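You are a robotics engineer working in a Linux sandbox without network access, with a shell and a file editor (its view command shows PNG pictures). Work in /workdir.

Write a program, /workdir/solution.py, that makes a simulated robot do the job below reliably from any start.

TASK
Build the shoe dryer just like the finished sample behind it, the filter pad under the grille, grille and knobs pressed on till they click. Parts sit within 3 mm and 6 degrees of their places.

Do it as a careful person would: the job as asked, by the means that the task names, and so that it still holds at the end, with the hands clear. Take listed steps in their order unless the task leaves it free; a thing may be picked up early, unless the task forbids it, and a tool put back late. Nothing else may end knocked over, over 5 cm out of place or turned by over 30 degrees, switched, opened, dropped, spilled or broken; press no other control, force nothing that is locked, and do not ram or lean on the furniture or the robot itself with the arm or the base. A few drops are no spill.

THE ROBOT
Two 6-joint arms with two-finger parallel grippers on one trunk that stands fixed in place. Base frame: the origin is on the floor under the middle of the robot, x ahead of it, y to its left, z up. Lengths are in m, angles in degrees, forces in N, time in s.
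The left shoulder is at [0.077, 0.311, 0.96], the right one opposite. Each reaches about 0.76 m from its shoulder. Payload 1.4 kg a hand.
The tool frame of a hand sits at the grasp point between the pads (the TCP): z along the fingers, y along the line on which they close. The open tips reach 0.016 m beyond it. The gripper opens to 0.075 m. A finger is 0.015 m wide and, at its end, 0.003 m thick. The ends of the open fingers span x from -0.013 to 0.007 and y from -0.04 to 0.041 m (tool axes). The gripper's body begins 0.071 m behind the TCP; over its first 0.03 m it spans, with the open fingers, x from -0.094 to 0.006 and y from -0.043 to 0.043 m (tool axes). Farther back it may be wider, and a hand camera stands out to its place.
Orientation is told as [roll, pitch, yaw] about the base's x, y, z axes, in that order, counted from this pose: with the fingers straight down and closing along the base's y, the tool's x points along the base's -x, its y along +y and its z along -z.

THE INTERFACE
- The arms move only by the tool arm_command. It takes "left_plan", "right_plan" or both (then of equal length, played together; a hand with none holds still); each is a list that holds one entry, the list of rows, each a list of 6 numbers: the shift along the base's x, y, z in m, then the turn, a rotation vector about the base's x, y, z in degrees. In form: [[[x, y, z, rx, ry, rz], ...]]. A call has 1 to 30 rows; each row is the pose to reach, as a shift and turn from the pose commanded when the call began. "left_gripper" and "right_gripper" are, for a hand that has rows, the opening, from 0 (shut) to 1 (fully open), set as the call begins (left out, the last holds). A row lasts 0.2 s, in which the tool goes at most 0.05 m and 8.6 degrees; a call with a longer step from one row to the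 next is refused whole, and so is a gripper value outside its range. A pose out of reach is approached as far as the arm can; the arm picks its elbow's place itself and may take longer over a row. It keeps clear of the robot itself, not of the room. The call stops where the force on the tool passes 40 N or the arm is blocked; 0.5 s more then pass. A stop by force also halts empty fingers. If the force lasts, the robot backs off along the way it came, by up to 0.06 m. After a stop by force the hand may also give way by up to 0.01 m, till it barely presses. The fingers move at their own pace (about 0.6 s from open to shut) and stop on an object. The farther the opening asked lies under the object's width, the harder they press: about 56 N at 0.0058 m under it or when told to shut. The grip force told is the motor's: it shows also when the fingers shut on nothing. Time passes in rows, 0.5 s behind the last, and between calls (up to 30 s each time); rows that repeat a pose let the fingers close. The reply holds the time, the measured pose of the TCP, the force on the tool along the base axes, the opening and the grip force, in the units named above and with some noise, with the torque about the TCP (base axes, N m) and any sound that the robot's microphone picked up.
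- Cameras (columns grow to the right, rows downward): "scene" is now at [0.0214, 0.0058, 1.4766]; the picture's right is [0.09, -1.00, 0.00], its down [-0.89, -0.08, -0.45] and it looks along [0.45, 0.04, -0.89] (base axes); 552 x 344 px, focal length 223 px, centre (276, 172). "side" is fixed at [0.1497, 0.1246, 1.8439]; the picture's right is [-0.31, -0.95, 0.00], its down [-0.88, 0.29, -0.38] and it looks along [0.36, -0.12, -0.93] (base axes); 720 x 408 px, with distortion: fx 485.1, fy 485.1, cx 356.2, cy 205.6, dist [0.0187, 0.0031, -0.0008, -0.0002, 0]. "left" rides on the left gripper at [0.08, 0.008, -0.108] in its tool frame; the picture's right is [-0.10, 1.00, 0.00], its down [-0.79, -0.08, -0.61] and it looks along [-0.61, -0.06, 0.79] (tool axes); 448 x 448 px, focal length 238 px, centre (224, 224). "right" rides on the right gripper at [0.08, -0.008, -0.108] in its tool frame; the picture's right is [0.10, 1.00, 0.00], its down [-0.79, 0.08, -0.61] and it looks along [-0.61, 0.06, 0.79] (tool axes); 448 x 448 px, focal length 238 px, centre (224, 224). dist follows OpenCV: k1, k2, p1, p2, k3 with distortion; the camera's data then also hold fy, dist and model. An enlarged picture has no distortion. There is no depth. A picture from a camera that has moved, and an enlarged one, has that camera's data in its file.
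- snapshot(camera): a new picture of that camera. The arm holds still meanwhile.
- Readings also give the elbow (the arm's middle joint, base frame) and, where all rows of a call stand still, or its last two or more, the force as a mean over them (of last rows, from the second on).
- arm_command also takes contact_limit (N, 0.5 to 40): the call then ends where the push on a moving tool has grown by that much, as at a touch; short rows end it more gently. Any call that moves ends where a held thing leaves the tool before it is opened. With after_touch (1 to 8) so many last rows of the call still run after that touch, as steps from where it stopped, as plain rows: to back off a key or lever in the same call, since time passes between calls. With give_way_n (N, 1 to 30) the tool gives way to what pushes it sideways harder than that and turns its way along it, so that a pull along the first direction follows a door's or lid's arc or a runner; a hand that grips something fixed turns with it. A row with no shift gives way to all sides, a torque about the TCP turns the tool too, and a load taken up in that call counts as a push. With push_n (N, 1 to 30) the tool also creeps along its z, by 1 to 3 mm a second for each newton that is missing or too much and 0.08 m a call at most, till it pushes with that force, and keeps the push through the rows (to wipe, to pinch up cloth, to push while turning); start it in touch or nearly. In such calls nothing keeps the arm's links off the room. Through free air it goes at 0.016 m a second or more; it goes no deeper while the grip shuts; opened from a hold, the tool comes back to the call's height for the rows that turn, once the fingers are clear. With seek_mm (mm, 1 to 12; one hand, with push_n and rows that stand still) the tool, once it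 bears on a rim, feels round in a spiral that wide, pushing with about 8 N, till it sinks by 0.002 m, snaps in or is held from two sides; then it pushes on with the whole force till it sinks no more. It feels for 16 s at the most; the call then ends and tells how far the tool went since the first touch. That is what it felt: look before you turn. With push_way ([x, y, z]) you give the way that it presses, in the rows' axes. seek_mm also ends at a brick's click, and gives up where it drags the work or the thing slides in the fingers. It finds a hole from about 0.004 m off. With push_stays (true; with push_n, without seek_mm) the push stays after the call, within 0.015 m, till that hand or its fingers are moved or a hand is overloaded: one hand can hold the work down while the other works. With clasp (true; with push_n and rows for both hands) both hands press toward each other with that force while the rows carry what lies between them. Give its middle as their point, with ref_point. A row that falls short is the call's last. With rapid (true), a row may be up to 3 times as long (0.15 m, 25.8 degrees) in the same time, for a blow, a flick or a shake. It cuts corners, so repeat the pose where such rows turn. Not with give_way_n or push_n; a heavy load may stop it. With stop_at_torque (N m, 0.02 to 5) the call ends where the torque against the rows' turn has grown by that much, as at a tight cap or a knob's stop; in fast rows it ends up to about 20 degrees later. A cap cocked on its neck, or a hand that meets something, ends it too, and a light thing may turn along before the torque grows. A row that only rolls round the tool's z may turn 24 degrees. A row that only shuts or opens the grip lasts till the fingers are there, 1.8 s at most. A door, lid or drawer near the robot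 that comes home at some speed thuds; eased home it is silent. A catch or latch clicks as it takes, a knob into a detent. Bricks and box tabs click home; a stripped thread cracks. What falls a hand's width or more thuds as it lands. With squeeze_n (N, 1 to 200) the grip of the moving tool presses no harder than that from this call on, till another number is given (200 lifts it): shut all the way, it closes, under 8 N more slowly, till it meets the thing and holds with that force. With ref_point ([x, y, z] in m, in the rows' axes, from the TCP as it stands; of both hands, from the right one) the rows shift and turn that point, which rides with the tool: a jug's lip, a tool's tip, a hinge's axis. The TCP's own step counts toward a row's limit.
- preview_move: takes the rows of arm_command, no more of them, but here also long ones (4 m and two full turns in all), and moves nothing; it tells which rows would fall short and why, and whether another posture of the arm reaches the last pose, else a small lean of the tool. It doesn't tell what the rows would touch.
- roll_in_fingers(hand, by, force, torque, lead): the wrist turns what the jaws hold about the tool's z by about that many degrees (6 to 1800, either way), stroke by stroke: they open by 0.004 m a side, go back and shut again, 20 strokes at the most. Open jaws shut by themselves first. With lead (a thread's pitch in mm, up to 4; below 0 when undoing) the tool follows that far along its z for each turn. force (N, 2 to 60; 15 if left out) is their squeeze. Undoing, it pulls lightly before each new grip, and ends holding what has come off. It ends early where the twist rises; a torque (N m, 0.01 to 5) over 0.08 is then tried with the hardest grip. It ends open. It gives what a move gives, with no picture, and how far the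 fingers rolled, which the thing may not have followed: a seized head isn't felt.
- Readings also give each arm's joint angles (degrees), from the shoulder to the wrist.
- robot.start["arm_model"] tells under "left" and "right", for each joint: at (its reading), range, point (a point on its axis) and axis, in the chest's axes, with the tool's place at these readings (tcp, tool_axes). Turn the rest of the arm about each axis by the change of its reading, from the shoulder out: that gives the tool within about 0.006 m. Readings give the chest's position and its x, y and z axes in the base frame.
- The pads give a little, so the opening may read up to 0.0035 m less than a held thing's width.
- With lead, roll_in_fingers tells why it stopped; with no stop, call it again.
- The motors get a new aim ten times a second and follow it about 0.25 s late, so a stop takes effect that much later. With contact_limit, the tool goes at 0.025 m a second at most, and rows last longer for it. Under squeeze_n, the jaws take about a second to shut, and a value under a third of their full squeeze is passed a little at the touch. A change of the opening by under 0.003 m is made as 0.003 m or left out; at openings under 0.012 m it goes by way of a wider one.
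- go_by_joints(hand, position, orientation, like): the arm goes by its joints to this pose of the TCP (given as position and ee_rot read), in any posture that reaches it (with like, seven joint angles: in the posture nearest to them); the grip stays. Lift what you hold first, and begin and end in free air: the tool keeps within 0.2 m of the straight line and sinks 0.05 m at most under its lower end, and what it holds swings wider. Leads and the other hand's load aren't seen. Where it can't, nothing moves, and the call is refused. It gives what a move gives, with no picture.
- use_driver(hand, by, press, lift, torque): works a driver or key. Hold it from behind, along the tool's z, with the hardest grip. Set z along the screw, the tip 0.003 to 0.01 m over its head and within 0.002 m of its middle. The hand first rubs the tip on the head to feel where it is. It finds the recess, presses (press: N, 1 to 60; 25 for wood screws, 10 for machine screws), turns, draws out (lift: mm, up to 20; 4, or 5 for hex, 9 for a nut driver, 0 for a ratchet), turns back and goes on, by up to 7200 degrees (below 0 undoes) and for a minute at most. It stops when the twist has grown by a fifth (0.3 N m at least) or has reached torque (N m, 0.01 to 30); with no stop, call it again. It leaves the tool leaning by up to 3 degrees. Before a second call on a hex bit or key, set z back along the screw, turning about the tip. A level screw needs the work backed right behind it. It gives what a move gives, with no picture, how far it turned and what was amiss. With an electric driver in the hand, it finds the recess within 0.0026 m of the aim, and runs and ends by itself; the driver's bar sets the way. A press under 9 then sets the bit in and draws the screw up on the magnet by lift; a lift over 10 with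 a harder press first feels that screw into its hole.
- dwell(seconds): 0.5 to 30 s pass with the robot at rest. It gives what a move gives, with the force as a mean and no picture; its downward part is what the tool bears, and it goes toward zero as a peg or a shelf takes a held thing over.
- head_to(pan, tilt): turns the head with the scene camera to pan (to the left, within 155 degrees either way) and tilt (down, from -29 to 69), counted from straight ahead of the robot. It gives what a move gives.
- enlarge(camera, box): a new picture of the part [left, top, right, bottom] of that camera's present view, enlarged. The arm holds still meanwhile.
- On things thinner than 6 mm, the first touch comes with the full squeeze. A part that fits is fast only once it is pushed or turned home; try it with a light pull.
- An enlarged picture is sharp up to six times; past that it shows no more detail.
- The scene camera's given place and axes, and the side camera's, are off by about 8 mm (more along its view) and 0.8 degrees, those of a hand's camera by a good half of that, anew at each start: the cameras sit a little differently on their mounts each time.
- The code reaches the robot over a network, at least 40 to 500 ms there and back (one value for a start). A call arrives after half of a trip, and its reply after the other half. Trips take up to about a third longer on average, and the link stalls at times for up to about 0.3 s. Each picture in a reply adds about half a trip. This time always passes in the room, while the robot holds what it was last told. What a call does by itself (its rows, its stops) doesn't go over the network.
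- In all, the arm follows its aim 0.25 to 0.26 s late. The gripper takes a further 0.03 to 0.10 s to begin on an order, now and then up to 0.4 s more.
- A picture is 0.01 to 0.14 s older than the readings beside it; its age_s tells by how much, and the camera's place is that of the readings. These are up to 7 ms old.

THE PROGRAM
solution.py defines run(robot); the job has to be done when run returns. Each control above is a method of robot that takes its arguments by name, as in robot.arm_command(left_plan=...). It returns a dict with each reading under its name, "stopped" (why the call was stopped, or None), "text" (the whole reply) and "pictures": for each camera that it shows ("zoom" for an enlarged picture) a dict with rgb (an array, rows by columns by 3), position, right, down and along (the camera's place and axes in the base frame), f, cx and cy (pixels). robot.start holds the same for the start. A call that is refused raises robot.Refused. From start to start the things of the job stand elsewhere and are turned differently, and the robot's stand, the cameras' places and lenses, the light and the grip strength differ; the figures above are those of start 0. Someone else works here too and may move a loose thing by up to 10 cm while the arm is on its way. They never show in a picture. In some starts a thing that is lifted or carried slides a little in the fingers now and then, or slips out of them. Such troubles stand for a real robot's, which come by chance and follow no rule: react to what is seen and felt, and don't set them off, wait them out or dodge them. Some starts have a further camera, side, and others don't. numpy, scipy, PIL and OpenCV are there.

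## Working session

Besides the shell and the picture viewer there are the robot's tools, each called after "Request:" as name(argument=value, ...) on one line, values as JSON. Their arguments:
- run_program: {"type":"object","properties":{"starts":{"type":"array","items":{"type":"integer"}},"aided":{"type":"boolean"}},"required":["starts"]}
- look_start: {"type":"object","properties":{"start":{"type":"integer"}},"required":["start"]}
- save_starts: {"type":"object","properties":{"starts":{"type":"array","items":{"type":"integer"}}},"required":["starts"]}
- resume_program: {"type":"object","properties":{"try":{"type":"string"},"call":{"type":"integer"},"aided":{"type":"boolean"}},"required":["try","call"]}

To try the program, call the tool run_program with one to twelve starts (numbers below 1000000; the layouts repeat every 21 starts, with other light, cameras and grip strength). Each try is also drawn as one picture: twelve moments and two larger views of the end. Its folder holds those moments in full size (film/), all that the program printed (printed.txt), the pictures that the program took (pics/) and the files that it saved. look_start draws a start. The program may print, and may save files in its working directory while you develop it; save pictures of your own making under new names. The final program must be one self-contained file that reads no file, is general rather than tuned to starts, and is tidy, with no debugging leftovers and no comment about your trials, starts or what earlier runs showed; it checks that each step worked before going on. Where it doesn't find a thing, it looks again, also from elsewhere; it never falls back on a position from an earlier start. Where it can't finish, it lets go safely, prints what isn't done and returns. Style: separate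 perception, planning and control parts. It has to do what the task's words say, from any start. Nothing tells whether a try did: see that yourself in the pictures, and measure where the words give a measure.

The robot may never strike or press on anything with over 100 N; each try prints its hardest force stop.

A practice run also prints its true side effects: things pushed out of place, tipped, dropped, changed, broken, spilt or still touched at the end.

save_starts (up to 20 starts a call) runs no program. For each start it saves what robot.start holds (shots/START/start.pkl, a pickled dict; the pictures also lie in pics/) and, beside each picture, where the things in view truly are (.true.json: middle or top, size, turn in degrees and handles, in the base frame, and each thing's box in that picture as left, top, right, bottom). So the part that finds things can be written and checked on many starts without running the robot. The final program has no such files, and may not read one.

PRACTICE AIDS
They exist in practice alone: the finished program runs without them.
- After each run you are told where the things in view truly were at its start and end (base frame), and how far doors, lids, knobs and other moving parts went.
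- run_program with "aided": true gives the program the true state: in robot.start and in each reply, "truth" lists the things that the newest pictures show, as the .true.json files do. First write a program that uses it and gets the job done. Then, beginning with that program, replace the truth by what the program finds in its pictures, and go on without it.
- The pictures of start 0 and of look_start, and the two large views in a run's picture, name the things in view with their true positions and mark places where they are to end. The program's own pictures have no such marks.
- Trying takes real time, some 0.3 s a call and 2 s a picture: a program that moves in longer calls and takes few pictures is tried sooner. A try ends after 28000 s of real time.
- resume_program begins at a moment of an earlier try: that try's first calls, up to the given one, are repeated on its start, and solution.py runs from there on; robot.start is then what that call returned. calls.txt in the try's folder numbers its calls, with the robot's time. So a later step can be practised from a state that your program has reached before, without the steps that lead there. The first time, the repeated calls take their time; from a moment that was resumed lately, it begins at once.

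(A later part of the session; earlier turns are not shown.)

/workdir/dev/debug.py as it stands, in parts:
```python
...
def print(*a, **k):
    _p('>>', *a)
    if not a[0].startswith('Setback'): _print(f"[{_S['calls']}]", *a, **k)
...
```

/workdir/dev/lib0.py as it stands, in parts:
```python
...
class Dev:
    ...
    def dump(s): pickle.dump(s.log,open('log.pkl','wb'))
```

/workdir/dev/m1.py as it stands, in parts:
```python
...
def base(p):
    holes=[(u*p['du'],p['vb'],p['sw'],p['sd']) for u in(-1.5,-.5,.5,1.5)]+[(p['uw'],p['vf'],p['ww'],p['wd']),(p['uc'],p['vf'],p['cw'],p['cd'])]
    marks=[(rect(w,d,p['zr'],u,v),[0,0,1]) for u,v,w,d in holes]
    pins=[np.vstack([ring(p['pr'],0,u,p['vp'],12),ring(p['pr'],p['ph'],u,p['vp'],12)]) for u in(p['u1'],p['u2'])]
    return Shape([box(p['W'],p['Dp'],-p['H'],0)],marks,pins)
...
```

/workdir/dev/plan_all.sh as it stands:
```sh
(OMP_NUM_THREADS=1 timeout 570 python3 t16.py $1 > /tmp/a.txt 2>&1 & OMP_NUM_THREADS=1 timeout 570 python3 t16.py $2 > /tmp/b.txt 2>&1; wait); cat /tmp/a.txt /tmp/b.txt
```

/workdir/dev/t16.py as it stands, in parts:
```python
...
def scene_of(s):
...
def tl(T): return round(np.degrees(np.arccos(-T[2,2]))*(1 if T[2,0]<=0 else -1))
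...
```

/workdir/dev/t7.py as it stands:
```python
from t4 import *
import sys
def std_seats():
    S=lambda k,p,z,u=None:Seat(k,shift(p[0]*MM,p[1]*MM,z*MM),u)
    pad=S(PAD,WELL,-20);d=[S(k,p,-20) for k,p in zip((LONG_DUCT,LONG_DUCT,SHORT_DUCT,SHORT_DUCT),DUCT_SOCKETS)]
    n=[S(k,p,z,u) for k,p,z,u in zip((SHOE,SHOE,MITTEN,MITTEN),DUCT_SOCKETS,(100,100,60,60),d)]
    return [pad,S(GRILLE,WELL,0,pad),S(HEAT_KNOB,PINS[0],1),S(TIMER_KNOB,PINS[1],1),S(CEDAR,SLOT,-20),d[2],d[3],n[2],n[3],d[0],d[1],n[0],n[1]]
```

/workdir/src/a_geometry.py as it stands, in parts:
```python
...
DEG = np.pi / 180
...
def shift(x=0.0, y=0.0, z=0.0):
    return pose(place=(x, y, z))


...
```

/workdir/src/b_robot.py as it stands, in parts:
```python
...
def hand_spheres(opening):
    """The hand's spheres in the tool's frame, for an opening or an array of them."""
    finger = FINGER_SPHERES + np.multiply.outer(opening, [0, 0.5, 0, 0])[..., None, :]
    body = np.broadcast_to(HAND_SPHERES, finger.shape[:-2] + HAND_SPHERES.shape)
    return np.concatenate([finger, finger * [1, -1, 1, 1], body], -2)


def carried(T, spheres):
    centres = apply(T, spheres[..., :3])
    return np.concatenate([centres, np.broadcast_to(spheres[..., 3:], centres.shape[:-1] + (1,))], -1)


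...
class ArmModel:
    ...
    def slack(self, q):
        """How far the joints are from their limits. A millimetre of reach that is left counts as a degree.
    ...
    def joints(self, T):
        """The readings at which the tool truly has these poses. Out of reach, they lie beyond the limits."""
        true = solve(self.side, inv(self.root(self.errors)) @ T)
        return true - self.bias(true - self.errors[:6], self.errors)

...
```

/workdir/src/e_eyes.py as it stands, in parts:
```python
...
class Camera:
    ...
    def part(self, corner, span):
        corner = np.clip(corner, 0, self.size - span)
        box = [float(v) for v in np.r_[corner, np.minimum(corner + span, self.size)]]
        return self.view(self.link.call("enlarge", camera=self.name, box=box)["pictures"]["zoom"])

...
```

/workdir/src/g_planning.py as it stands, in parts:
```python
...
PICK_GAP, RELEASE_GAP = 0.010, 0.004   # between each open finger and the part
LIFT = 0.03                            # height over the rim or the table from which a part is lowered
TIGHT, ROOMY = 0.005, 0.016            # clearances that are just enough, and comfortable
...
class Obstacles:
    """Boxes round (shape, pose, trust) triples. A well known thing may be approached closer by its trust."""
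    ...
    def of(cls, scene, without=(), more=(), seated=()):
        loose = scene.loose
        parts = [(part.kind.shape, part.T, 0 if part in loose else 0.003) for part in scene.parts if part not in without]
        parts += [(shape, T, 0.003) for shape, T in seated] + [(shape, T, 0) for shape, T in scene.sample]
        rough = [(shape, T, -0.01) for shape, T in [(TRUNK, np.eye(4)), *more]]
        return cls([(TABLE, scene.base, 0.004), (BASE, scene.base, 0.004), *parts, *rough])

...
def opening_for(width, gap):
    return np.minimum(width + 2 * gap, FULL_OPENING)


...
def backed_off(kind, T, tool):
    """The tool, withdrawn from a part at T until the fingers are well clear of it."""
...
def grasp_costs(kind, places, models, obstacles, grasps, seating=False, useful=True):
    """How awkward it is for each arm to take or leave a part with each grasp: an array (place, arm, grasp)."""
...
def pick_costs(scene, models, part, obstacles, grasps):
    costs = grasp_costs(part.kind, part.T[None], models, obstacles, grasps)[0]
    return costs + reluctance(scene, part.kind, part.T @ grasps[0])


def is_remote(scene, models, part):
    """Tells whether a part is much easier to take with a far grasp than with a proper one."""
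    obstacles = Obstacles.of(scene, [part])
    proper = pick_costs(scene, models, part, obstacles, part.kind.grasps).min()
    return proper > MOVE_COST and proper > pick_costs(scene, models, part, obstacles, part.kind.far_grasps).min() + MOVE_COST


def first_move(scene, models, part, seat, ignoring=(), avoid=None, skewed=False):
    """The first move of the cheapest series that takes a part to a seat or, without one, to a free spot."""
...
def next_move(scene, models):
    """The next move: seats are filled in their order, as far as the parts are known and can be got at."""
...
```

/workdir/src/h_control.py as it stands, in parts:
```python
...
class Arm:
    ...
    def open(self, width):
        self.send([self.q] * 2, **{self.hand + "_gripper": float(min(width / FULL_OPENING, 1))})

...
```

```bash
cd /workdir && cat src/d_finding.py
```

```text
# ======================================================================================================
# Perception: finding things
# ======================================================================================================


def middle_of(shape, T):
    return T[:3, :3] @ shape.middle + T[:3, 3]


def edge_layers(view):
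    """Eight maps of how clear an edge of each direction is, smeared so that a near miss still counts."""
    dx, dy = cv2.Sobel(view.image, -1, 1, 0) / 8, cv2.Sobel(view.image, -1, 0, 1) / 8
    xx, xy, yy = (dx * dx).sum(2), (dx * dy).sum(2), (dy * dy).sum(2)
    size = np.sqrt(xx + yy) * 14 / np.sqrt(norm(view.image) + 60)
    clear, angle = size / (size + 10), 0.5 * np.arctan2(2 * xy, xx - yy)
    layers = [grown(clear * np.cos(angle - k * np.pi / 8) ** 8, 1) for k in range(8)]
    return [np.where(view.shown, cv2.GaussianBlur(layer, (0, 0), 0.9), 0.25) for layer in layers]


def scan(kind, poses, view, reach, others=(), level=True, best=3):
    """Slides each pose by up to `reach` across the view and returns the likeliest results.

    With `level` the poses keep their height, else their distance from the camera.
    """
    shape, eye = kind.shape, view.T[:3, 3]
    middles = np.array([middle_of(shape, T) for T in poses])
    middle = middles.mean(0)
    distance, pixel = norm(middle - eye), np.clip(shape.radius / 32, 0.7 * MM, 2 * MM)
    radius = shape.radius * distance / max(distance - shape.radius, distance / 2) + 6 * pixel
    radius += norm(np.cross(middles - middle, unit(middle - eye))).max()
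    window = view.facing(middle, radius + reach, int(2 * (radius + reach) / pixel))
    span = int(reach / pixel) + 1
    colour = np.where(window.shown, likeness(window, kind.colour), 0.4)
    layers = np.pad(np.array(edge_layers(window) + [colour], np.float32), ((0, 0), (span, span), (span, span)), "edge")
    slid = np.lib.stride_tricks.sliding_window_view(layers, (2 * span + 1,) * 2, axis=(1, 2))

    def mean(layer, pixels):
        x, y = np.clip(pixels.round().astype(int), 0, window.size - 1).T
        return slid[layer, y, x].mean(0) if len(x) else 0

    results = []
    for T, here in zip(poses, middles):
        seen = edge_points(shape, T, window, others, gap=4, most=150)
        if len(seen.points) < 8:
            continue
        rim, outward = seen.pixels[seen.outline], seen.normals[seen.outline]
        direction = np.round(np.arctan2(seen.normals[:, 1], seen.normals[:, 0]) * 8 / np.pi).astype(int) % 8
        score = mean(direction, seen.pixels) + 0.5 * mean(8, rim - 3 * outward) - 0.35 * mean(8, rim + 3 * outward)
        y, x = np.unravel_index(score.argmax(), score.shape)
        pixels = window.pixels(here[None]) + [x - span, y - span]
        there = window.on_level(pixels, here[2]) if level else eye + unit(window.rays(pixels)) * norm(here - eye)
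        results.append((score.max(), shift(*there[0] - here) @ T))
    return [T for _, T in sorted(results, key=lambda result: -result[0])[:best]]


def bare_pixels(shape, T, view, others):
    """Masks of a shape's silhouette, and of what the other things leave visible of it."""
    own = silhouette(view, [(shape, T)])
    nearer = [(s, X) for s, X in others if hidden(apply(inv(X) @ T, shape.skin), (inv(X) @ view.T)[:3, 3], s).any()]
    bare = own & view.shown & ~grown(silhouette(view, [thing for thing in nearer if thing[0] is not BASE]), 1)
    for _, X in (thing for thing in nearer if thing[0] is BASE):
        above = apply(inv(X) @ T, shape.points)
        if abs(above[:, :2].mean(0) / BASE.high[:2]).max() < 1:
            above[:, 2] = np.maximum(above[:, 2], -0.003)
            bare &= cv2.fillConvexPoly(np.zeros_like(own), cv2.convexHull(view.pixels(above, X).astype(np.int32)), 1)
        else:
            bare &= ~silhouette(view, [(BASE, X)])
    return own, bare


def window_on(shape, T, view):
    return view.facing(middle_of(shape, T), 1.25 * shape.radius + 5 * MM, 128)


def visible_share(shape, T, view, others):
    own, bare = bare_pixels(shape, T, window_on(shape, T, view), others)
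    return bare.sum() / max(own.sum(), 1)


def colour_agreement(kind, T, view, others=()):
    """From 0 to 1: the part's colour should fill its silhouette and end at its outline."""
    window = window_on(kind.shape, T, view)
    own, bare = bare_pixels(kind.shape, T, window, others)
    inside, ring = (grown(own, -2) & bare) > 0, grown(own, 6) & ~grown(own, 2)
    around = (ring & window.shown & ~grown(silhouette(window, others), 1)) > 0
    colour = likeness(window, kind.colour)
    if inside.sum() <= 0.12 * own.sum():
        return 0.0
    return float(colour[inside].mean() * (1 - colour[around].sum() / max(around.sum(), ring.sum() / 2, 1)))


@dataclass
class Finding:
    kind: Kind
    T: np.ndarray
    score: float = 0.0
    fit: Fit = None


def own_axes(T, sigma):
    """Covariance in the frame T of errors whose standard deviations are given along the outer frame's axes."""
    turn = np.kron(np.eye(2), T[:3, :3])
    return turn.T @ np.diag(sigma ** 2) @ turn


def reaches_for(view, T, slack):
    """How far to look for edges, round by round, when they may be off by the length `slack`."""
    pixels = slack * view.f / norm(T[:3, 3] - view.T[:3, 3])
    return [r for r in (20, 14, 9, 6) if r < pixels] + [4, 3, 2, 1.5]


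def locate(kind, poses, view, reach, sigma, others=(), level=True, best=3):
    """The pose that the view bears out best, starting from rough poses; sigma is along the world's axes."""
    found = Finding(kind, poses[0])
    starts = scan(kind, poses, view, reach, others, level, best)
    if kind is SHOE and level and len(poses) > 1:
        starts += [T @ SHOE_REVERSED for T in starts[:1]]
    for T in [*starts, poses[0]]:
        reaches = reaches_for(view, T, max(4 * MM, kind.shape.radius / 12))
        fit = fit_shape(kind.shape, T, own_axes(T, sigma), [view], others, kind.colour, reaches=reaches)
        score = (fit.quality + colour_agreement(kind, fit.T, view, others)) / 2
        if score > found.score:
            found = Finding(kind, fit.T, score, fit)
    return found


def resting_poses(kind, rest, pixel, level, view):
    """A part lying in one way on a level top, seen at a pixel, in all its directions."""
    height = level + middle_of(kind.shape, rest)[2]
    x, y, _ = view.on_level([pixel], height)[0]
    same = np.sum((rest @ kind.twins @ inv(rest))[:, 2, 2] > 0.99)
    return shift(x, y, level) @ rot(2, np.arange(0, 360 / same - 1, 15) * DEG) @ rest


def seeds(view, colour, free, scale, most):
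    """The middles of the patches of a colour within the mask `free`, which the caller may shrink meanwhile.

    Patches that stand alone come before those that belong to a wide area of the colour.
    """
    taken, alone = np.zeros_like(free), 1 - 0.6 * cv2.blur(likeness(view, colour), (9 * scale,) * 2)
    for _ in range(most):
        density = cv2.blur(likeness(view, colour) * (free & ~taken), (scale, scale))
        _, peak, _, pixel = cv2.minMaxLoc(cv2.blur(density, (scale, scale)) * alone)
        if peak < 0.22:
            return
        cv2.circle(taken, pixel, int(1.3 * scale), 1, -1)
        yield pixel


def level_mask(view, T, w, d, z, x=0, y=0):
    """Mask of a level rectangle, given in mm in the frame T."""
    corners = apply(T, rect(w, d, z, x, y) * MM)
    outline = np.concatenate([np.linspace(a, b, 20) for a, b in zip(corners, np.roll(corners, 1, axis=0))])
    outline = outline[apply(inv(view.T), outline)[:, 2] > 0.03]
    mask = np.zeros_like(view.shown)
    if len(outline):
        cv2.fillConvexPoly(mask, cv2.convexHull(view.pixels(outline).astype(np.int32)), 1)
    return mask & view.shown


def pixel_scale(view, length, level):
    return max(int(length * view.f / norm(view.on_level([view.size / 2], level)[0] - view.T[:3, 3])), 2)


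LIKELY = 0.55   # the score from which a finding is taken for real
ON_A_TOP = spread([6, 6, 1], [0.5, 0.5, 10])
USUAL_HEIGHT = 0.78   # of the base's top on a work bench; the search starts there


def find_base(view, others):
    """The empty base: a white box with six dark openings, with its front toward the robot."""
    best = Finding(DRYER_BASE, None)
    free = level_mask(view, np.eye(4), 2000, 2000, USUAL_HEIGHT / MM) & ~silhouette(view, others)
    for pixel in seeds(view, "white", free, pixel_scale(view, 0.07, USUAL_HEIGHT), 40):
        for level in USUAL_HEIGHT + np.array([0, -0.07, 0.07]):
            x, y, _ = view.on_level([pixel], level)[0]
            if np.hypot(x, y) < 0.95 and best.score < 0.7:
                poses = shift(x, y, level) @ rot(2, np.arctan2(y, x) + np.arange(-138, -40, 8) * DEG)
                finding = locate(DRYER_BASE, poses, view, 0.1, spread(40, [1.5, 1.5, 6]), others, best=2)
                best = max(best, finding, key=lambda f: f.score)
    return best


def find_sample(view, base, others):
    """The sample's base, on a plinth behind the empty one. Its front may lie in shade, so its edges count most."""
    best = Finding(SAMPLE_BASE, None)
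    free = level_mask(view, base, 900, 450, 50, y=350) & ~silhouette(view, [*others, (BASE, base)])
    for pixel in seeds(view, "white", free, pixel_scale(view, 0.04, base[2, 3]), 12):
        for level in base[2, 3] + np.arange(0.02, 0.11, 0.02) if best.score < 0.75 else ():
            poses = pose(base[:3, :3], view.on_level([pixel], level)[0]) @ rot(2, np.array([0, -5, 5]) * DEG)
            finding = locate(SAMPLE_BASE, poses, view, 0.12, spread(20, [0.3, 0.3, 4]), others, best=1)
            finding.score = (finding.score + finding.fit.quality) / 2 if finding.fit else 0
            best = max(best, finding, key=lambda f: f.score)
    return best


def read_sample(view, sample, others):
    """The seats that the sample shows filled, in the order to fill them: low and front before high and back."""

    def seat(kind, spot, height, under=None, turn=0):
        return Seat(kind, shift(*np.r_[spot, height] * MM) @ rot(2, turn * DEG), under)

    def likelihood(seats):
        return sum(locate(s.kind, [sample @ s.place], view, 2 * MM, spread(1.5, 0.5), [*others, (BASE, sample)]
                          + [(t.kind.shape, sample @ t.place) for t in seats if t is not s], best=1).score for s in seats)

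    def columns(spot):
        for duct in DUCTS:
            below, height = seat(duct, spot, -SOCKET_DEPTH), duct.shape.high[2] / MM - SOCKET_DEPTH - SPIGOT
            for nozzle, turn in ((MITTEN, 0), (SHOE, 0), (SHOE, 180)):
                yield [below, seat(nozzle, spot, height, below, turn)]

    pad = seat(PAD, WELL, -SOCKET_DEPTH)
    knobs = max(([seat(kind, pin, 1) for kind, pin in zip(order, PINS)]
                 for order in itertools.permutations((HEAT_KNOB, TIMER_KNOB))), key=likelihood)
    uprights = [max(columns(spot), key=likelihood) for spot in DUCT_SOCKETS]
    seats = [pad, seat(GRILLE, WELL, 0, pad), *knobs, seat(CEDAR, SLOT, -SOCKET_DEPTH)]
    for duct in (SHORT_DUCT, LONG_DUCT):
        seats += [column[k] for k in (0, 1) for column in uprights if column[0].kind is duct]
    return seats


def part_at(kind, pixel, view, base, others, any_way):
    """The part that explains a pixel best: standing on the table or, with `any_way`, also fallen or on the base."""
    table, best = base[2, 3] - BASE_HEIGHT * MM, Finding(kind, None)
    levels = (table, base[2, 3]) if any_way and silhouette(view, [(BASE, base)])[pixel[::-1]] else (table,)
    for rest, level in itertools.product(kind.rests if any_way else kind.rests[:1], levels):
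        poses = resting_poses(kind, rest, pixel, level, view)
        finding = locate(kind, poses, view, kind.shape.radius * 0.8 + 5 * MM, ON_A_TOP, others)
        over_base = is_over(base, middle_of(kind.shape, finding.T))
        too_far = min(norm(finding.T[:2, 3] - shoulder_of(side)[:2, 3]) for side in SIDES.values()) > 0.85
        finding.score -= 0.08 * (rest is not kind.rests[0]) + 0.1 * over_base
        finding.score -= too_far or over_base == (level == table)
        if finding.score > best.score and grown(silhouette(view, [(kind.shape, finding.T)]), 3)[pixel[::-1]]:
            best = finding
        if best.score > 0.85:
            break
    return best


def shared_out(options, view):
    """The best choice of findings, at most one from each row and column, of which none hides another."""
    while True:
        pairs = linear_sum_assignment([[min(LIKELY - f.score, 0) for f in row] for row in options])
        chosen = [options[i][j] for i, j in zip(*pairs) if options[i][j].score > LIKELY]
        rivals = [(f, g) for f, g in itertools.permutations(chosen, 2)
                  if visible_share(f.kind.shape, f.T, view, [(g.kind.shape, g.T)]) < 0.2]
        if not rivals:
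            return chosen
        min(rivals[0], key=lambda f: f.score).score = 0


def find_parts(view, wanted, free, base, known, any_way):
    """Finds parts of the wanted kinds where the mask `free` allows. `known` holds (shape, pose) pairs."""
    found, free, scale = [], free.copy(), pixel_scale(view, 0.014, base[2, 3] - BASE_HEIGHT * MM)
    for colour in COLOURS:
        kinds, options, chosen = [kind for kind in wanted if kind.colour == colour], [], []
        for pixel in seeds(view, colour, free, scale, 3 * len(kinds) + 10 if kinds else 0):
            others = known + [(f.kind.shape, f.T) for f in found + chosen]
            findings = {kind: part_at(kind, pixel, view, base, others, any_way) for kind in set(kinds)}
            best = max(findings.values(), key=lambda f: f.score)
            if best.score > LIKELY:
                free &= ~grown(silhouette(view, [(best.kind.shape, best.T)]), 2)
                options.append([findings[kind] for kind in kinds])
                chosen = shared_out(options, view)
            if sum(f.score > 0.78 for f in chosen) == len(kinds):
                break
        found += chosen
    return found


def changes(before, view):
    """Mask of where a view differs from an earlier one that was taken in the same direction."""
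    onto = np.c_[np.eye(2), view.centre - before.centre]
    image = cv2.warpAffine(before.image, onto, view.size, dst=view.image.copy(), borderMode=cv2.BORDER_TRANSPARENT)
    return (norm(view.image - image) > 35).astype(np.uint8)


def largest_patch(view, colour, free):
    """The middle of the largest patch of a colour within the mask `free`; None if there are only specks."""
    mask = grown(grown((likeness(view, colour) > 0.4).astype(np.uint8) & free, -1), 3)
    _, _, stats, middles = cv2.connectedComponentsWithStats(mask)
    areas = stats[1:, cv2.CC_STAT_AREA]
    return middles[1 + areas.argmax()] if areas.max(initial=0) > 150 else None


def right_way_up(kind, T, views, others):
    """T, or T turned over if the light and dark spots on the part's faces speak for that."""
    def brightness(view, spots, T):
        return np.log(lookup(view.image, view.pixels(spots * MM, T)[None]).sum(-1) + 15).mean()

    def evidence(view, T):
        return sum(brightness(view, light, T) - brightness(view, dark, T) + head_start
                   for side, light, dark, head_start in kind.faces
                   if side * unit((inv(T) @ view.T)[:3, 3] - kind.shape.middle)[2] > 0.3)

    findings = [(view, locate(kind, [T], view, 0.005, spread(2, 0.7), others, best=1)) for view in views]
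    doubt = sum(f.score ** 2 * (evidence(view, f.T @ kind.flip) - evidence(view, f.T)) for view, f in findings)
    return T @ kind.flip if doubt > 0 else T


def stuck_poses(kind, T):
    """Ways in which a part may have stuck on its way into the seated pose T."""
    tilts = [np.eye(4)] + [rot(axis, angle * DEG) for axis in (0, 1) for angle in (-20, -10, 10, 20)]
    return [shift(z=share * kind.entry) @ T @ tilt for share in (0.3, 0.65, 1) for tilt in tilts]


def clashes(shape, T, others):
    points = np.vstack([shape.points, shape.ends.mean(1)])
    return any(other.encloses(apply(inv(X) @ T, points), 0.004).any() for other, X in others)


def identify(kind, hunches, above, near, base, others):
    """However a part lies near the first hunch: what the view from above suggests is tested in the near view."""
    shape, table = kind.shape, base[2, 3] - BASE_HEIGHT * MM
    pixel, reach = above.pixels(middle_of(shape, hunches[0])[None])[0], 0.8 * shape.radius + 5 * MM

    def tested(T, sigma, levels, handicap):
        ray = middle_of(shape, T) - above.T[:3, 3]
        poses = [shift(*ray * (level - shape.lowest(T)) / ray[2]) @ T for level in levels]
        T = locate(kind, poses, near, 0.008, sigma, others, level=len(levels) == 1, best=1).T
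        T = fit_shape(shape, T, own_axes(T, sigma), [near, above], others, kind.colour, reaches=(6, 4, 3)).T
        findings = [locate(kind, [T], view, 0.003, spread(1.5, 0.7), others, best=1) for view in (near, above)]
        low, high = sorted(finding.score for finding in findings)
        handicap += 0.25 * clashes(shape, findings[0].T, [(TABLE, base), *others])
        return Finding(kind, findings[0].T, 0.4 * low + 0.6 * high - handicap)

    starts = [hunches[0], *scan(kind, hunches, above, 0.012, others)]
    found = [tested(T, spread(3, 4), [shape.lowest(T)], 0.04) for T in starts]
    for level, rest in itertools.product((table, base[2, 3]), kind.rests):
        poses = resting_poses(kind, rest, pixel, level, above)
        if level == table or is_over(base, middle_of(shape, poses[0]), 0.02):
            T = locate(kind, poses, above, reach, ON_A_TOP, others).T
            found.append(tested(T, ON_A_TOP, [level], 0.03 * (rest is not kind.rests[0])))
    if max(finding.score for finding in found) < 0.82:
        poses = np.concatenate([resting_poses(kind, lean, pixel, table + 0.02, above) for lean in kind.leans])
        for T in scan(kind, poses, above, reach, others, best=14):
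            T = locate(kind, [T], above, 0.003, spread([12, 12, 20], 7), others, best=1).T
            found.append(tested(T, spread(5, 7), table + np.arange(0, 0.075, 0.007), 0.06))
    best = max(found, key=lambda finding: finding.score)
    return Finding(kind, right_way_up(kind, best.T, [near, above], others), best.score)


def best_fit(kind, guesses, covariance, views, others, slack):
    """The best of the fits from each guess, as seen in the first view."""
    best = Finding(kind, guesses[0])
    for T in guesses:
        fit = fit_shape(kind.shape, T, covariance, views, others, kind.colour, reaches=reaches_for(views[0], T, slack))
        score = 0.7 * fit.quality + 0.3 * colour_agreement(kind, fit.T, views[0], others)
        best = max(best, Finding(kind, fit.T, score, fit), key=lambda f: f.score)
    return best


def find_held(kind, tool, hold, views, others, turns=(0,)):
    """A part in the fingers. It may have slid between them, or turned upright by one of `turns` (degrees)."""
    def doubt(slide, swing):
        lever = adjoint(inv(hold) @ shift(z=PINCH))
        return lever @ np.diag(spread([slide, 1, slide], [0.8, swing, 0.8 + 5 * (len(turns) > 1)]) ** 2) @ lever.T

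    T = tool @ hold
    best = best_fit(kind, [T], doubt(2, 2), views, others, 0.003)
    if best.score < 0.75 or len(turns) > 1:
        pinch = tool @ shift(z=PINCH)
        swung = [moved(pinch, np.r_[0, 0, 0, 0, 0, turn * DEG]) @ rot(1, swing * DEG) @ inv(pinch) @ T
                 for turn in turns for swing in range(-28, 29, 7)]
        starts = scan(kind, swung, views[0], 0.014, others, level=False) or [T]
        if len(turns) == 1:
            starts = [shift(*-(inv(tool) @ X @ inv(T) @ pinch)[1, 3] * tool[:3, 1]) @ X for X in starts]
        wide = best_fit(kind, starts, doubt(5, 6) + np.diag(spread(0, 3 * (len(turns) > 1)) ** 2), views, others, 0.004)
        farther = norm(apply(wide.T, kind.shape.corners) - apply(best.T, kind.shape.corners)).mean()
        best = wide if wide.score > best.score + 0.06 + min(farther / 0.13, 0.12) else best
    return best if best.score > 0.45 else None


def find_standing(kind, T, views, others):
    """A part that should be seated at T, but may have stuck on the way or tilted."""
    best = best_fit(kind, [T], spread(1.2, 1.5), views, others, 0.003)
    if best.score < 0.75:
        starts = scan(kind, stuck_poses(kind, T), views[0], 0.008, others)
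        wide = best_fit(kind, starts or [T], spread(3, 5), views, others, 0.004)
        best = wide if wide.score > best.score + 0.1 else best
    return best if best.score > 0.45 else None
```

```bash
cd /workdir && cat src/b_models.py | sed -n 95,270p; cat dev/ed.py dev/build.sh
```

```text
    return Shape(sharp=[cuboid(34, 26, 0, 16)], smooth=[rounded(prism(profile, 28, 0), 3)],
                 vents=[(rect(20, 2.4, 46, 0, 6 * i - 23), UP) for i in range(5)])


def mitten_shape():
    half = [(14.4, 18.3), (17.9, 35.8), (15.1, 50.2), (9.6, 55)]
    head = rounded(prism(half + [(-x, z) for x, z in half], 15.8, 1), 3)
    vents = [(rect(2.4, 23.2, side * 11.2, 6 * i - 9, 37.5)[:, [0, 2, 1]], (0, side, 0))
             for side in (-1, 1) for i in range(4)]
    return Shape(sharp=[cuboid(34, 26, 0, 15.8)], smooth=[head], vents=vents)


def block_shape(w, d, h, r):
    inset = r * (1 - np.sqrt(0.5))
    return Shape(smooth=[rounded(cuboid(w - 2 * r, d - 2 * r, r, h - r), r)],
                 ridges=[cuboid(w - 2 * inset, d - 2 * inset, inset, h - inset)])


def grille_shape():
    return Shape(sharp=[cuboid(72, 43.8, 0, 11.8)], lines=[(rect(58.2, 29.8, 11.8), UP)])


@dataclass(eq=False)
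class Kind:
    """A kind of part. Its frame lies in the middle of its foot, z upward."""
    name: str
    shape: Shape
    colour: str
    grips: list            # (closing axis, width in mm, pinch point in mm, cost)
    turns: int = 2         # it looks the same after a full turn divided by this
    flips: bool = False    # it looks the same upside down
    entry: float = 0       # how far it slides in or on before it is seated
    drop: float = 0        # how much of that way it falls, since the fingers can't follow
    squeeze: float = 200
    clicks: bool = False
    faces: tuple = ()      # what tells top (1) from bottom (-1): (side, light spots, dark spots, head start)

    @property
    def flip(self):
        return shift(z=self.shape.high[2]) @ rot(0, np.pi)

    @cached_property
    def twins(self):
        """Poses in its own frame in which it looks the same."""
        turns = rot(2, np.arange(self.turns) * 2 * np.pi / self.turns)
        return np.concatenate([turns, turns @ self.flip]) if self.flips else turns

    def uprightness(self, T):
        return (T @ self.twins)[:, 2, 2].max()

    def is_upright(self, T):
        return self.uprightness(T) > np.cos(10 * DEG)

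    def rest_like(self, T):
        """The way of resting that is nearest to the pose T."""
        rests = np.concatenate([rest @ self.twins for rest in self.rests])
        return rests[(rests[:, 2, :3] @ T[2, :3]).argmax()]

    def tools(self, skews, tilts, pinch=PINCH):
        """Tool poses on it, in its own frame, with its width between the fingers and the cost of each."""
        tilts, grips = rot(1, np.pi + np.array(tilts) * DEG) @ shift(z=-pinch), {}
        for (axis, width, point, cost), twin, side, skew in itertools.product(self.grips, self.twins, (0, 180), skews):
            hand = twin @ shift(*np.array(point) * MM) @ rot(2, (side + skew + 90 * (axis == "x")) * DEG)
            ahead, aside, _ = apply(inv(hand), self.shape.skin).T
            span = 2 * abs(aside[ahead < 0.02]).max() if skew else width * MM
            if not skew or span < FULL_OPENING - 0.008:
                grips[tuple(hand[:3, [1, 3]].ravel().round(4) + 0.0)] = hand @ tilts, span, cost + abs(skew) / 20
        tools, widths, costs = zip(*grips.values())
        costs = np.repeat(costs, len(tilts)) + (pinch - PINCH) / 0.003
        return np.concatenate(tools), np.repeat(widths, len(tilts)), costs

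    @cached_property
    def grasps(self):
        return self.tools([0], range(0, 360, 5))

    @cached_property
    def far_grasps(self):
        """Grasps that are askew or shallow: only good for fetching it from where no other reaches."""
        skews = [-42, -30, -16, 0, 16, 30, 42] if self.turns <= 2 else [0]
        sets = [self.tools(skews, range(-70, -15, 3)), self.tools(skews, range(-70, -39, 2), PINCH + 0.005)]
        return tuple(map(np.concatenate, zip(*sets)))

    def stances(self, ups, apart):
        """Its poses on a level top, middle over the origin, with each direction up that isn't like an earlier one."""
        chosen, poses = np.empty((0, 3)), []
        for up in ups:
            if (self.twins[:, :3, :3] @ up @ chosen.T).max(initial=-1) < np.cos(apart * DEG):
                chosen, T = np.vstack([chosen, up]), twist(np.r_[0, 0, 0, turn_between(up, UP)])
                poses.append(shift(*-(T[:2, :3] @ self.shape.middle), -self.shape.lowest(T)) @ T)
        return poses

    @cached_property
    def rests(self):
        """The ways in which it can lie on a level top, upright first."""
        hull, ups = ConvexHull(self.shape.points), [np.array(UP, float)]
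        centre = np.mean([solid.mean(0) for solid in self.shape.solids], axis=0)
        depth = -(hull.equations @ np.r_[centre, 1])
        for k in np.argsort(depth):
            up = -hull.equations[k, :3]
            lowest_nearby = depth[hull.equations[:, :3] @ up < -0.97].min() > depth[k] - 1e-6
            if lowest_nearby and (hull.equations @ np.r_[centre - depth[k] * up, 1]).max() < 1e-5:
                ups.append(up)
        return self.stances(ups, 21)

    @cached_property
    def leans(self):
        """The ways in which it can lean on other things."""
        return self.stances(directions(400), 14)


def across(x, y, z, cost=0.0):
    return [("x", x, (0, 0, z), cost), ("y", y, (0, 0, z), cost)]


def duct(name, height, best):
    grips = across(32, 24, best) + across(32, 24, height - 21, 0.25) + across(32, 24, height - 7, 0.9)
    return Kind(name, duct_shape(height), "grey", grips, entry=0.02)


def knob(name, colour):
    shape = Shape(sharp=[cylinder(13.6, 0, 18)], dark=[(circle(4, 0), (0, 0, -1))])
    grips = [("x", 27.6, (0, 0, 12.5), 0), ("x", 27.6, (0, 0, 5.5), 1)]
    faces = (1, circle(8, 18), circle(8, 18), 0.25), (-1, circle(8, 0), circle(1.8, 0), 0)
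    return Kind(name, shape, colour, grips, turns=24, entry=0.011, clicks=True, faces=faces)


def slats(side, z):
    """The grille's slats lie just under its top, and so deep inside when it is seen from below."""
    spots = np.array([(x, y, z) for x in range(-16, 17, 8) for y in range(-6, 7, 3)])
    return side, spots, np.vstack([spots + [2.6, 0, 0], spots - [2.6, 0, 0]]), 0


DUCTS = LONG_DUCT, SHORT_DUCT = duct("long duct", 134, 86), duct("short duct", 94, 58)
SHOE = Kind("shoe nozzle", shoe_shape(), "orange",
            [("x", 34, (0, -3, 31), 0), ("y", 47, (0, -10.5, 36), 0.1), ("x", 34, (0, -25, 38), 0.8),
             ("x", 34, (0, 5, 38), 0.8), ("y", 47, (9, -10.5, 37), 0.9), ("y", 47, (-9, -10.5, 37), 0.9)],
            turns=1, entry=0.014)
SHOE_REVERSED = shift(y=-0.022) @ rot(2, np.pi)   # from above, it looks nearly the same like this
MITTEN = Kind("mitten nozzle", mitten_shape(), "teal",
              across(42, 22, 36) + [("x", 39, (0, 0, 47), 0.8), ("y", 22, (0, 0, 51), 0.6), ("y", 22, (12, 0, 46), 0.8)],
              entry=0.014)
PAD = Kind("filter pad", block_shape(60, 31.9, 18.1, 2.5), "yellow", across(60, 32, 16) + [("y", 32, (18, 0, 16), 1.2)],
           flips=True, entry=0.02, drop=0.014, squeeze=8)
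CEDAR = Kind("cedar block", block_shape(16, 27.9, 45, 1.6), "brown",
             across(16, 28, 35) + across(16, 28, 42, 0.7) + [("x", 16, (0, 7, 41), 0.9), ("y", 28, (5, 0, 36), 1)],
             flips=True, entry=0.02)
GRILLE = Kind("filter grille", grille_shape(), "grey",
              [("y", 44, (0, 0, 11), 0), ("x", 72, (0, 0, 11), 1.2), ("y", 44, (22, 0, 11), 1.6),
               ("y", 44, (22, 0, 1), 1.6)], entry=0.002, clicks=True, faces=(slats(1, 11.2), slats(-1, 8.8)))
HEAT_KNOB, TIMER_KNOB = knob("heat knob", "red"), knob("timer knob", "blue")
DRYER_BASE = Kind("dryer base", BASE, "white", [], turns=1)
SAMPLE_BASE = Kind("sample's base", SAMPLE, "white", [], turns=1)

# Boxes of hue (degrees), saturation and value, in pictures that are balanced on the white base.
COLOURS = {
    "grey": [((-180, 180), (0, 0.17), (0, 0.6)), ((190, 290), (0, 0.45), (0, 0.72)), ((-180, 180), (0, 0.4), (0, 0.15))],
    "orange": [((14, 34), (0.62, 1), (0.2, 1)), ((25, 44), (0.55, 1), (0.88, 1))],
    "teal": [((172, 202), (0.35, 1), (0.04, 1)), ((172, 202), (0.18, 1), (0.8, 1))],
    "yellow": [((44, 68), (0.4, 1), (0.2, 1))],
    "brown": [((6, 23), (0.42, 1), (0.05, 0.9))],
    "red": [((-20, 7), (0.45, 1), (0.08, 1)), ((-20, 5), (0.2, 1), (0.8, 1))],
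    "blue": [((207, 245), (0.4, 1), (0.1, 1)), ((207, 245), (0.2, 1), (0.8, 1))],
    "white": [((-180, 180), (0, 0.17), (0.45, 1))],
}
# The hands' cameras also see the parts in deep shade and, at a flat angle, with glare.
SHADE_AND_GLARE = {
    "orange": [((4, 22), (0.75, 1), (0, 0.7))],
    "teal": [((162, 202), (0.35, 1), (0, 0.4))],
    "yellow": [((37, 68), (0.55, 1), (0, 0.7)), ((44, 68), (0.14, 1), (0.55, 1))],
    "brown": [((2, 23), (0.55, 1), (0, 0.4))],
    "red": [((-22, 9), (0.55, 1), (0, 0.4)), ((-30, 0), (0.1, 1), (0.7, 1))],
    "blue": [((207, 250), (0.5, 1), (0, 0.4)), ((207, 245), (0.2, 1), (0.7, 1))],
}
HAND_COLOURS = {name: boxes + SHADE_AND_GLARE.get(name, []) for name, boxes in COLOURS.items()}


def sub(f,a,b,n=1):
    f='/workdir/'+f; s=open(f).read(); assert s.count(a)>=1,(f,a); open(f,'w').write(s.replace(a,b) if n==0 else s.replace(a,b,n))
def between(f,a,b,new):
    f='/workdir/'+f; s=open(f).read(); i=s.index(a); j=s.index(b,i) if b else len(s); open(f,'w').write(s[:i]+new+s[j:])
G,M,R,S,C,D,E,P,H=('src/'+n+'.py' for n in 'a_geometry b_models b_robot b_scene c_edges d_finding e_eyes g_planning h_control'.split())
DBG='dev/debug.py'
#!/bin/bash
# build.sh [clean]  -> /workdir/solution.py
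cd /workdir
cat src/[a-z]_*.py > solution.py
[ "$1" = clean ] || cat dev/debug.py >> solution.py
[ -n "$2" ] && cat "$2" >> solution.py
python3 -c "import solution" && wc -l solution.py
```

```bash
cd /workdir && dev/build.sh && cd dev && cat > t63.py <<'EOF'
from t16 import *
for s in map(int,sys.argv[1:]):
    sc,M=scene_of(s); out=[]
    for p in sc.parts:
        best=-99
        for G in (p.kind.grasps,p.kind.far_grasps):
            tools=p.T@G[0]
            ok=(tools[:,2,2]<-np.cos(76*DEG))
            tools=tools[ok]
            keys=np.stack([tools,shift(z=LIFT)@tools,backed_off(p.kind,p.T[None].repeat(len(tools),0),tools),shift(z=-.005)@tools])
            sl=max(m.slack(m.joints(keys)).min(0).max() for m in M)
            best=max(best,sl/DEG)
        ob=Obstacles.of(sc,[p])
        c=[pick_costs(sc,M,p,ob,G).min() for G in (p.kind.grasps,p.kind.far_grasps)]
        if best<12 or not np.isfinite(c[0]): out.append(f"{p.kind.name} {p.T[:2,3].round(3)} slack {best:.1f} costs {np.round(c,1)}")
    print(s,out)
EOF
for c in -17.5 -12.5 -7.5 0; do echo C=$c; C=$c python3 t63.py 1 2 14; done
```

```text
2694 solution.py
C=-17.5
1 ['long duct [ 0.73 -0.03] slack 5.9 costs [inf 3.6]']
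2 ['shoe nozzle [ 0.65 -0.06] slack 57.0 costs [inf 2.3]', 'mitten nozzle [0.55 0.1 ] slack 71.6 costs [inf 1.8]']
14 ['short duct [0.76 0.15] slack 16.0 costs [inf  2.]', 'shoe nozzle [ 0.79 -0.23] slack 11.3 costs [inf inf]']
C=-12.5
1 ['long duct [ 0.73 -0.03] slack 15.3 costs [inf  2.]']
2 ['mitten nozzle [0.55 0.1 ] slack 71.8 costs [inf 1.5]']
14 ['short duct [0.76 0.15] slack 25.8 costs [inf 1.3]', 'shoe nozzle [ 0.79 -0.23] slack 21.2 costs [inf inf]']
C=-7.5
1 []
2 ['mitten nozzle [0.55 0.1 ] slack 72.1 costs [inf 1.2]']
14 ['shoe nozzle [ 0.79 -0.23] slack 31.2 costs [inf 3.9]']
C=0
1 []
2 ['mitten nozzle [0.55 0.1 ] slack 72.2 costs [inf 0.9]']
14 ['shoe nozzle [ 0.79 -0.23] slack 40.2 costs [inf 2.8]']
```

```bash
cd /workdir/dev && C=-17.5 bash plan_all.sh "1 14" "2"; C=-12.5 bash plan_all.sh "1 14" "2"
```

```text
1 13 31s 17 padR*:4.5/20>20 padR:1.9/35>35 griR:2.8/35>35 heaR:2.4/40>40 timR:1.4/-5>-5 cedR:1.1/20>20 shoR:1.3/40>40 shoR*:2.2/25>25 shoR:1.1/30>30 mitL*:2.2/15>15 mitR:1.2/35>35 mitR*:2.4/20>20 mitR:1.4/35>35 lonR:1.4/45>45 shoR*:2.5/0>0 shoR:1.5/50>50 STUCK ['long duct', 'shoe nozzle']
14 13 19s 18 padR:2.8/50>50 griL:4.3/35>35 heaL*:3.7/5>5 heaR:2.3/35>35 timR:1.9/30>30 cedR:2.3/40>40 shoR:1.7/55>55 mitR:2.1/55>55 lonL:1.7/55>55 shoL*~:4.3/70>70[6] lonR*:1.0/20>20 shoL*:3.2/15>15 shoR:2.2/60>60 mitL*:2.9/25>25 mitR:1.8/50>50 lonR:2.2/65>65 shoL:2.2/55>55 STUCK ['shoe nozzle']
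2 13 27s 17 padR:1.8/15>15 griR:1.9/20>20 heaR:1.6/25>25 timR:1.4/0>0 cedR:1.1/10>10 shoR:1.1/25>25 shoR:1.1/30>30 mitR*:2.1/0>0 mitR:1.1/30>30 lonL*:1.0/25>25 mitL*:2.5/20>20 mitR:1.3/25>25 lonR:1.3/40>40 lonR:1.5/35>35 shoL*:2.4/0>0 shoR:1.4/45>45 STUCK ['shoe nozzle']
1 13 36s 19 padR:4.0/25>25 griR:2.3/30>30 heaR:2.4/40>40 timR:1.4/0>0 cedR:1.1/15>15 shoR:1.2/35>35 shoR*:2.1/20>20 shoR:1.1/30>30 mitL*:2.2/10>10 mitR:1.2/35>35 mitR*:2.4/15>15 mitR:1.4/35>35 lonR:1.3/40>40 lonR*~:7.6/70>70[7] lonR:2.5/70>70 shoR*:2.4/0>0 shoR:1.4/45>45 shoL*:2.6/50>50 shoR:1.3/40>40
14 13 18s 17 padR:2.3/50>50 griL:4.0/35>35 heaL:3.2/45>45 timR:1.8/30>30 cedR:2.0/40>40 shoR:1.7/50>50 shoL*~:4.4/67>67[6] lonR*:1.0/20>20 shoR:1.4/45>45 mitL*:2.7/20>20 mitR:1.7/55>55 mitR*~:2.0/46>46 mitR:1.7/50>50 lonL:1.6/50>50 lonR:2.2/65>65 shoL:1.8/55>55 STUCK ['shoe nozzle']
2 13 45s 19 padR:1.7/15>15 shoR*:4.0/40>40[6] griR:1.9/15>15 heaR:1.5/20>20 timR:1.4/0>0 cedR:1.1/10>10 shoR:1.1/25>25 shoR:1.1/30>30 mitR*:2.1/0>0 mitR:1.1/30>30 lonL*:1.0/20>20 mitL*:2.3/20>20 mitR:1.3/25>25 lonR:1.2/35>35 lonR:1.5/35>35 shoR*:2.4/0>0 shoR:1.4/45>45 shoL*:2.2/0>0 shoR:1.2/35>35
```

```bash
cd /workdir/dev && cat > t64.py <<'EOF'
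from t16 import *
s=int(sys.argv[1])
sc,M=scene_of(s)
for n in range(30):
    if not sc.open_seats: break
    m=next_move(sc,M)
    if m is None: break
    m.part.T=m.place
    if m.seat: m.seat.part=m.part
pickle.dump([(p.kind.name,p.T,p in sc.loose) for p in sc.parts],open(f'/tmp/stuck{s}.pkl','wb'))
for p in sc.loose:
    ob=Obstacles.of(sc,[p])
    print(p.kind.name,p.T[:3,3].round(3),np.degrees(np.arctan2(p.T[1,0],p.T[0,0])).round())
    for nm,G in (('proper',p.kind.grasps),('far',p.kind.far_grasps)):
        c=pick_costs(sc,M,p,ob,G)
        print(' ',nm,np.round(c.min(1),1), 'remote',is_remote(sc,M,p))
        tools=p.T@G[0]
        keys=np.stack([tools,shift(z=LIFT)@tools,backed_off(p.kind,p.T[None].repeat(len(tools),0),tools),shift(z=-.005)@tools])
        sl=np.array([m.slack(m.joints(keys)).min(0) for m in M])/DEG
        gaps=ob.gaps(carried(tools,hand_spheres(opening_for(G[1],PICK_GAP))),ROOMY).min(1)
        ok=(gaps>TIGHT)&(tools[:,2,2]<-np.cos(76*DEG))
        for a in (0,1):
            k=np.flatnonzero(ok)[np.argsort(-sl[a][ok])[:3]]
            print('    arm',a,[(tl(tools[i]),round(sl[a][i],1),round(gaps[i]*1e3,1)) for i in k])
    for seat in sc.open_seats:
        if seat.kind is p.kind and seat.ready:
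            places=sc.base@seat.place@p.kind.twins
            print('  seat',grasp_costs(p.kind,places,M,ob,p.kind.grasps,seating=True).min((0,2)))
    print('  fetch',first_move(sc,M,p,None,skewed=True).cost)
EOF
(C=-17.5 python3 t64.py 2 > /tmp/a.txt; C=-17.5 python3 t64.py 1 >> /tmp/a.txt) & C=-12.5 python3 t64.py 14 > /tmp/b.txt; wait; cat /tmp/a.txt /tmp/b.txt
```

```text
shoe nozzle [ 0.65 -0.06  0.74] -3.0
  proper [inf inf] remote False
    arm 0 [(-25, np.float64(-11.0), np.float64(14.5)), (-20, np.float64(-11.2), np.float64(16.0)), (-25, np.float64(-11.3), np.float64(12.8))]
    arm 1 [(-25, np.float64(-12.4), np.float64(16.0)), (-25, np.float64(-12.5), np.float64(16.0)), (-20, np.float64(-12.5), np.float64(16.0))]
  far [inf inf] remote False
    arm 0 [(34, np.float64(-11.5), np.float64(12.7)), (31, np.float64(-11.6), np.float64(13.7)), (37, np.float64(-11.6), np.float64(12.5))]
    arm 1 [(60, np.float64(-12.0), np.float64(6.5)), (58, np.float64(-12.0), np.float64(7.2)), (58, np.float64(-12.1), np.float64(9.1))]
  seat [0.95 0.19]
  fetch inf
long duct [ 0.73 -0.03  0.74] 176.0
  proper [inf inf] remote False
    arm 0 [(-20, np.float64(-12.2), np.float64(16.0)), (-20, np.float64(-12.2), np.float64(16.0)), (-20, np.float64(-12.2), np.float64(16.0))]
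    arm 1 [(70, np.float64(-12.8), np.float64(8.0)), (-15, np.float64(-12.9), np.float64(16.0)), (-15, np.float64(-12.9), np.float64(16.0))]
  far [inf inf] remote False
    arm 0 [(70, np.float64(-11.4), np.float64(12.1)), (70, np.float64(-11.4), np.float64(6.8)), (68, np.float64(-11.5), np.float64(16.0))]
    arm 1 [(68, np.float64(-11.7), np.float64(7.1)), (70, np.float64(-12.0), np.float64(16.0)), (70, np.float64(-12.0), np.float64(16.0))]
  seat [ inf 0.88]
  fetch inf
shoe nozzle [0.62 0.01 0.74] 89.0
  proper [0.2 0.3] remote False
    arm 0 [(60, np.float64(53.2), np.float64(6.4)), (55, np.float64(44.2), np.float64(16.0)), (55, np.float64(37.9), np.float64(12.8))]
    arm 1 [(60, np.float64(43.9), np.float64(6.4)), (55, np.float64(29.7), np.float64(16.0)), (55, np.float64(23.7), np.float64(12.8))]
  far [0.1 0.2] remote False
    arm 0 [(60, np.float64(57.3), np.float64(8.9)), (58, np.float64(57.2), np.float64(14.4)), (56, np.float64(56.9), np.float64(16.0))]
    arm 1 [(60, np.float64(54.7), np.float64(7.2)), (58, np.float64(54.5), np.float64(6.9)), (58, np.float64(53.1), np.float64(7.1))]
  fetch 1.2875478266807527
shoe nozzle [ 0.79 -0.23  0.74] -56.0
  proper [inf inf] remote False
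    arm 0 [(-50, np.float64(-6.3), np.float64(7.1)), (-45, np.float64(-6.4), np.float64(16.0)), (-40, np.float64(-6.4), np.float64(16.0))]
    arm 1 [(-40, np.float64(-9.2), np.float64(7.2)), (-35, np.float64(-9.2), np.float64(8.1)), (-30, np.float64(-9.2), np.float64(11.0))]
  far [inf inf] remote False
    arm 0 [(60, np.float64(-6.5), np.float64(8.9)), (60, np.float64(-6.5), np.float64(8.9)), (58, np.float64(-6.5), np.float64(14.4))]
    arm 1 [(60, np.float64(-1.4), np.float64(8.9)), (60, np.float64(-6.8), np.float64(8.9)), (58, np.float64(-7.2), np.float64(14.4))]
  seat [1.05 1.23]
  fetch inf
```

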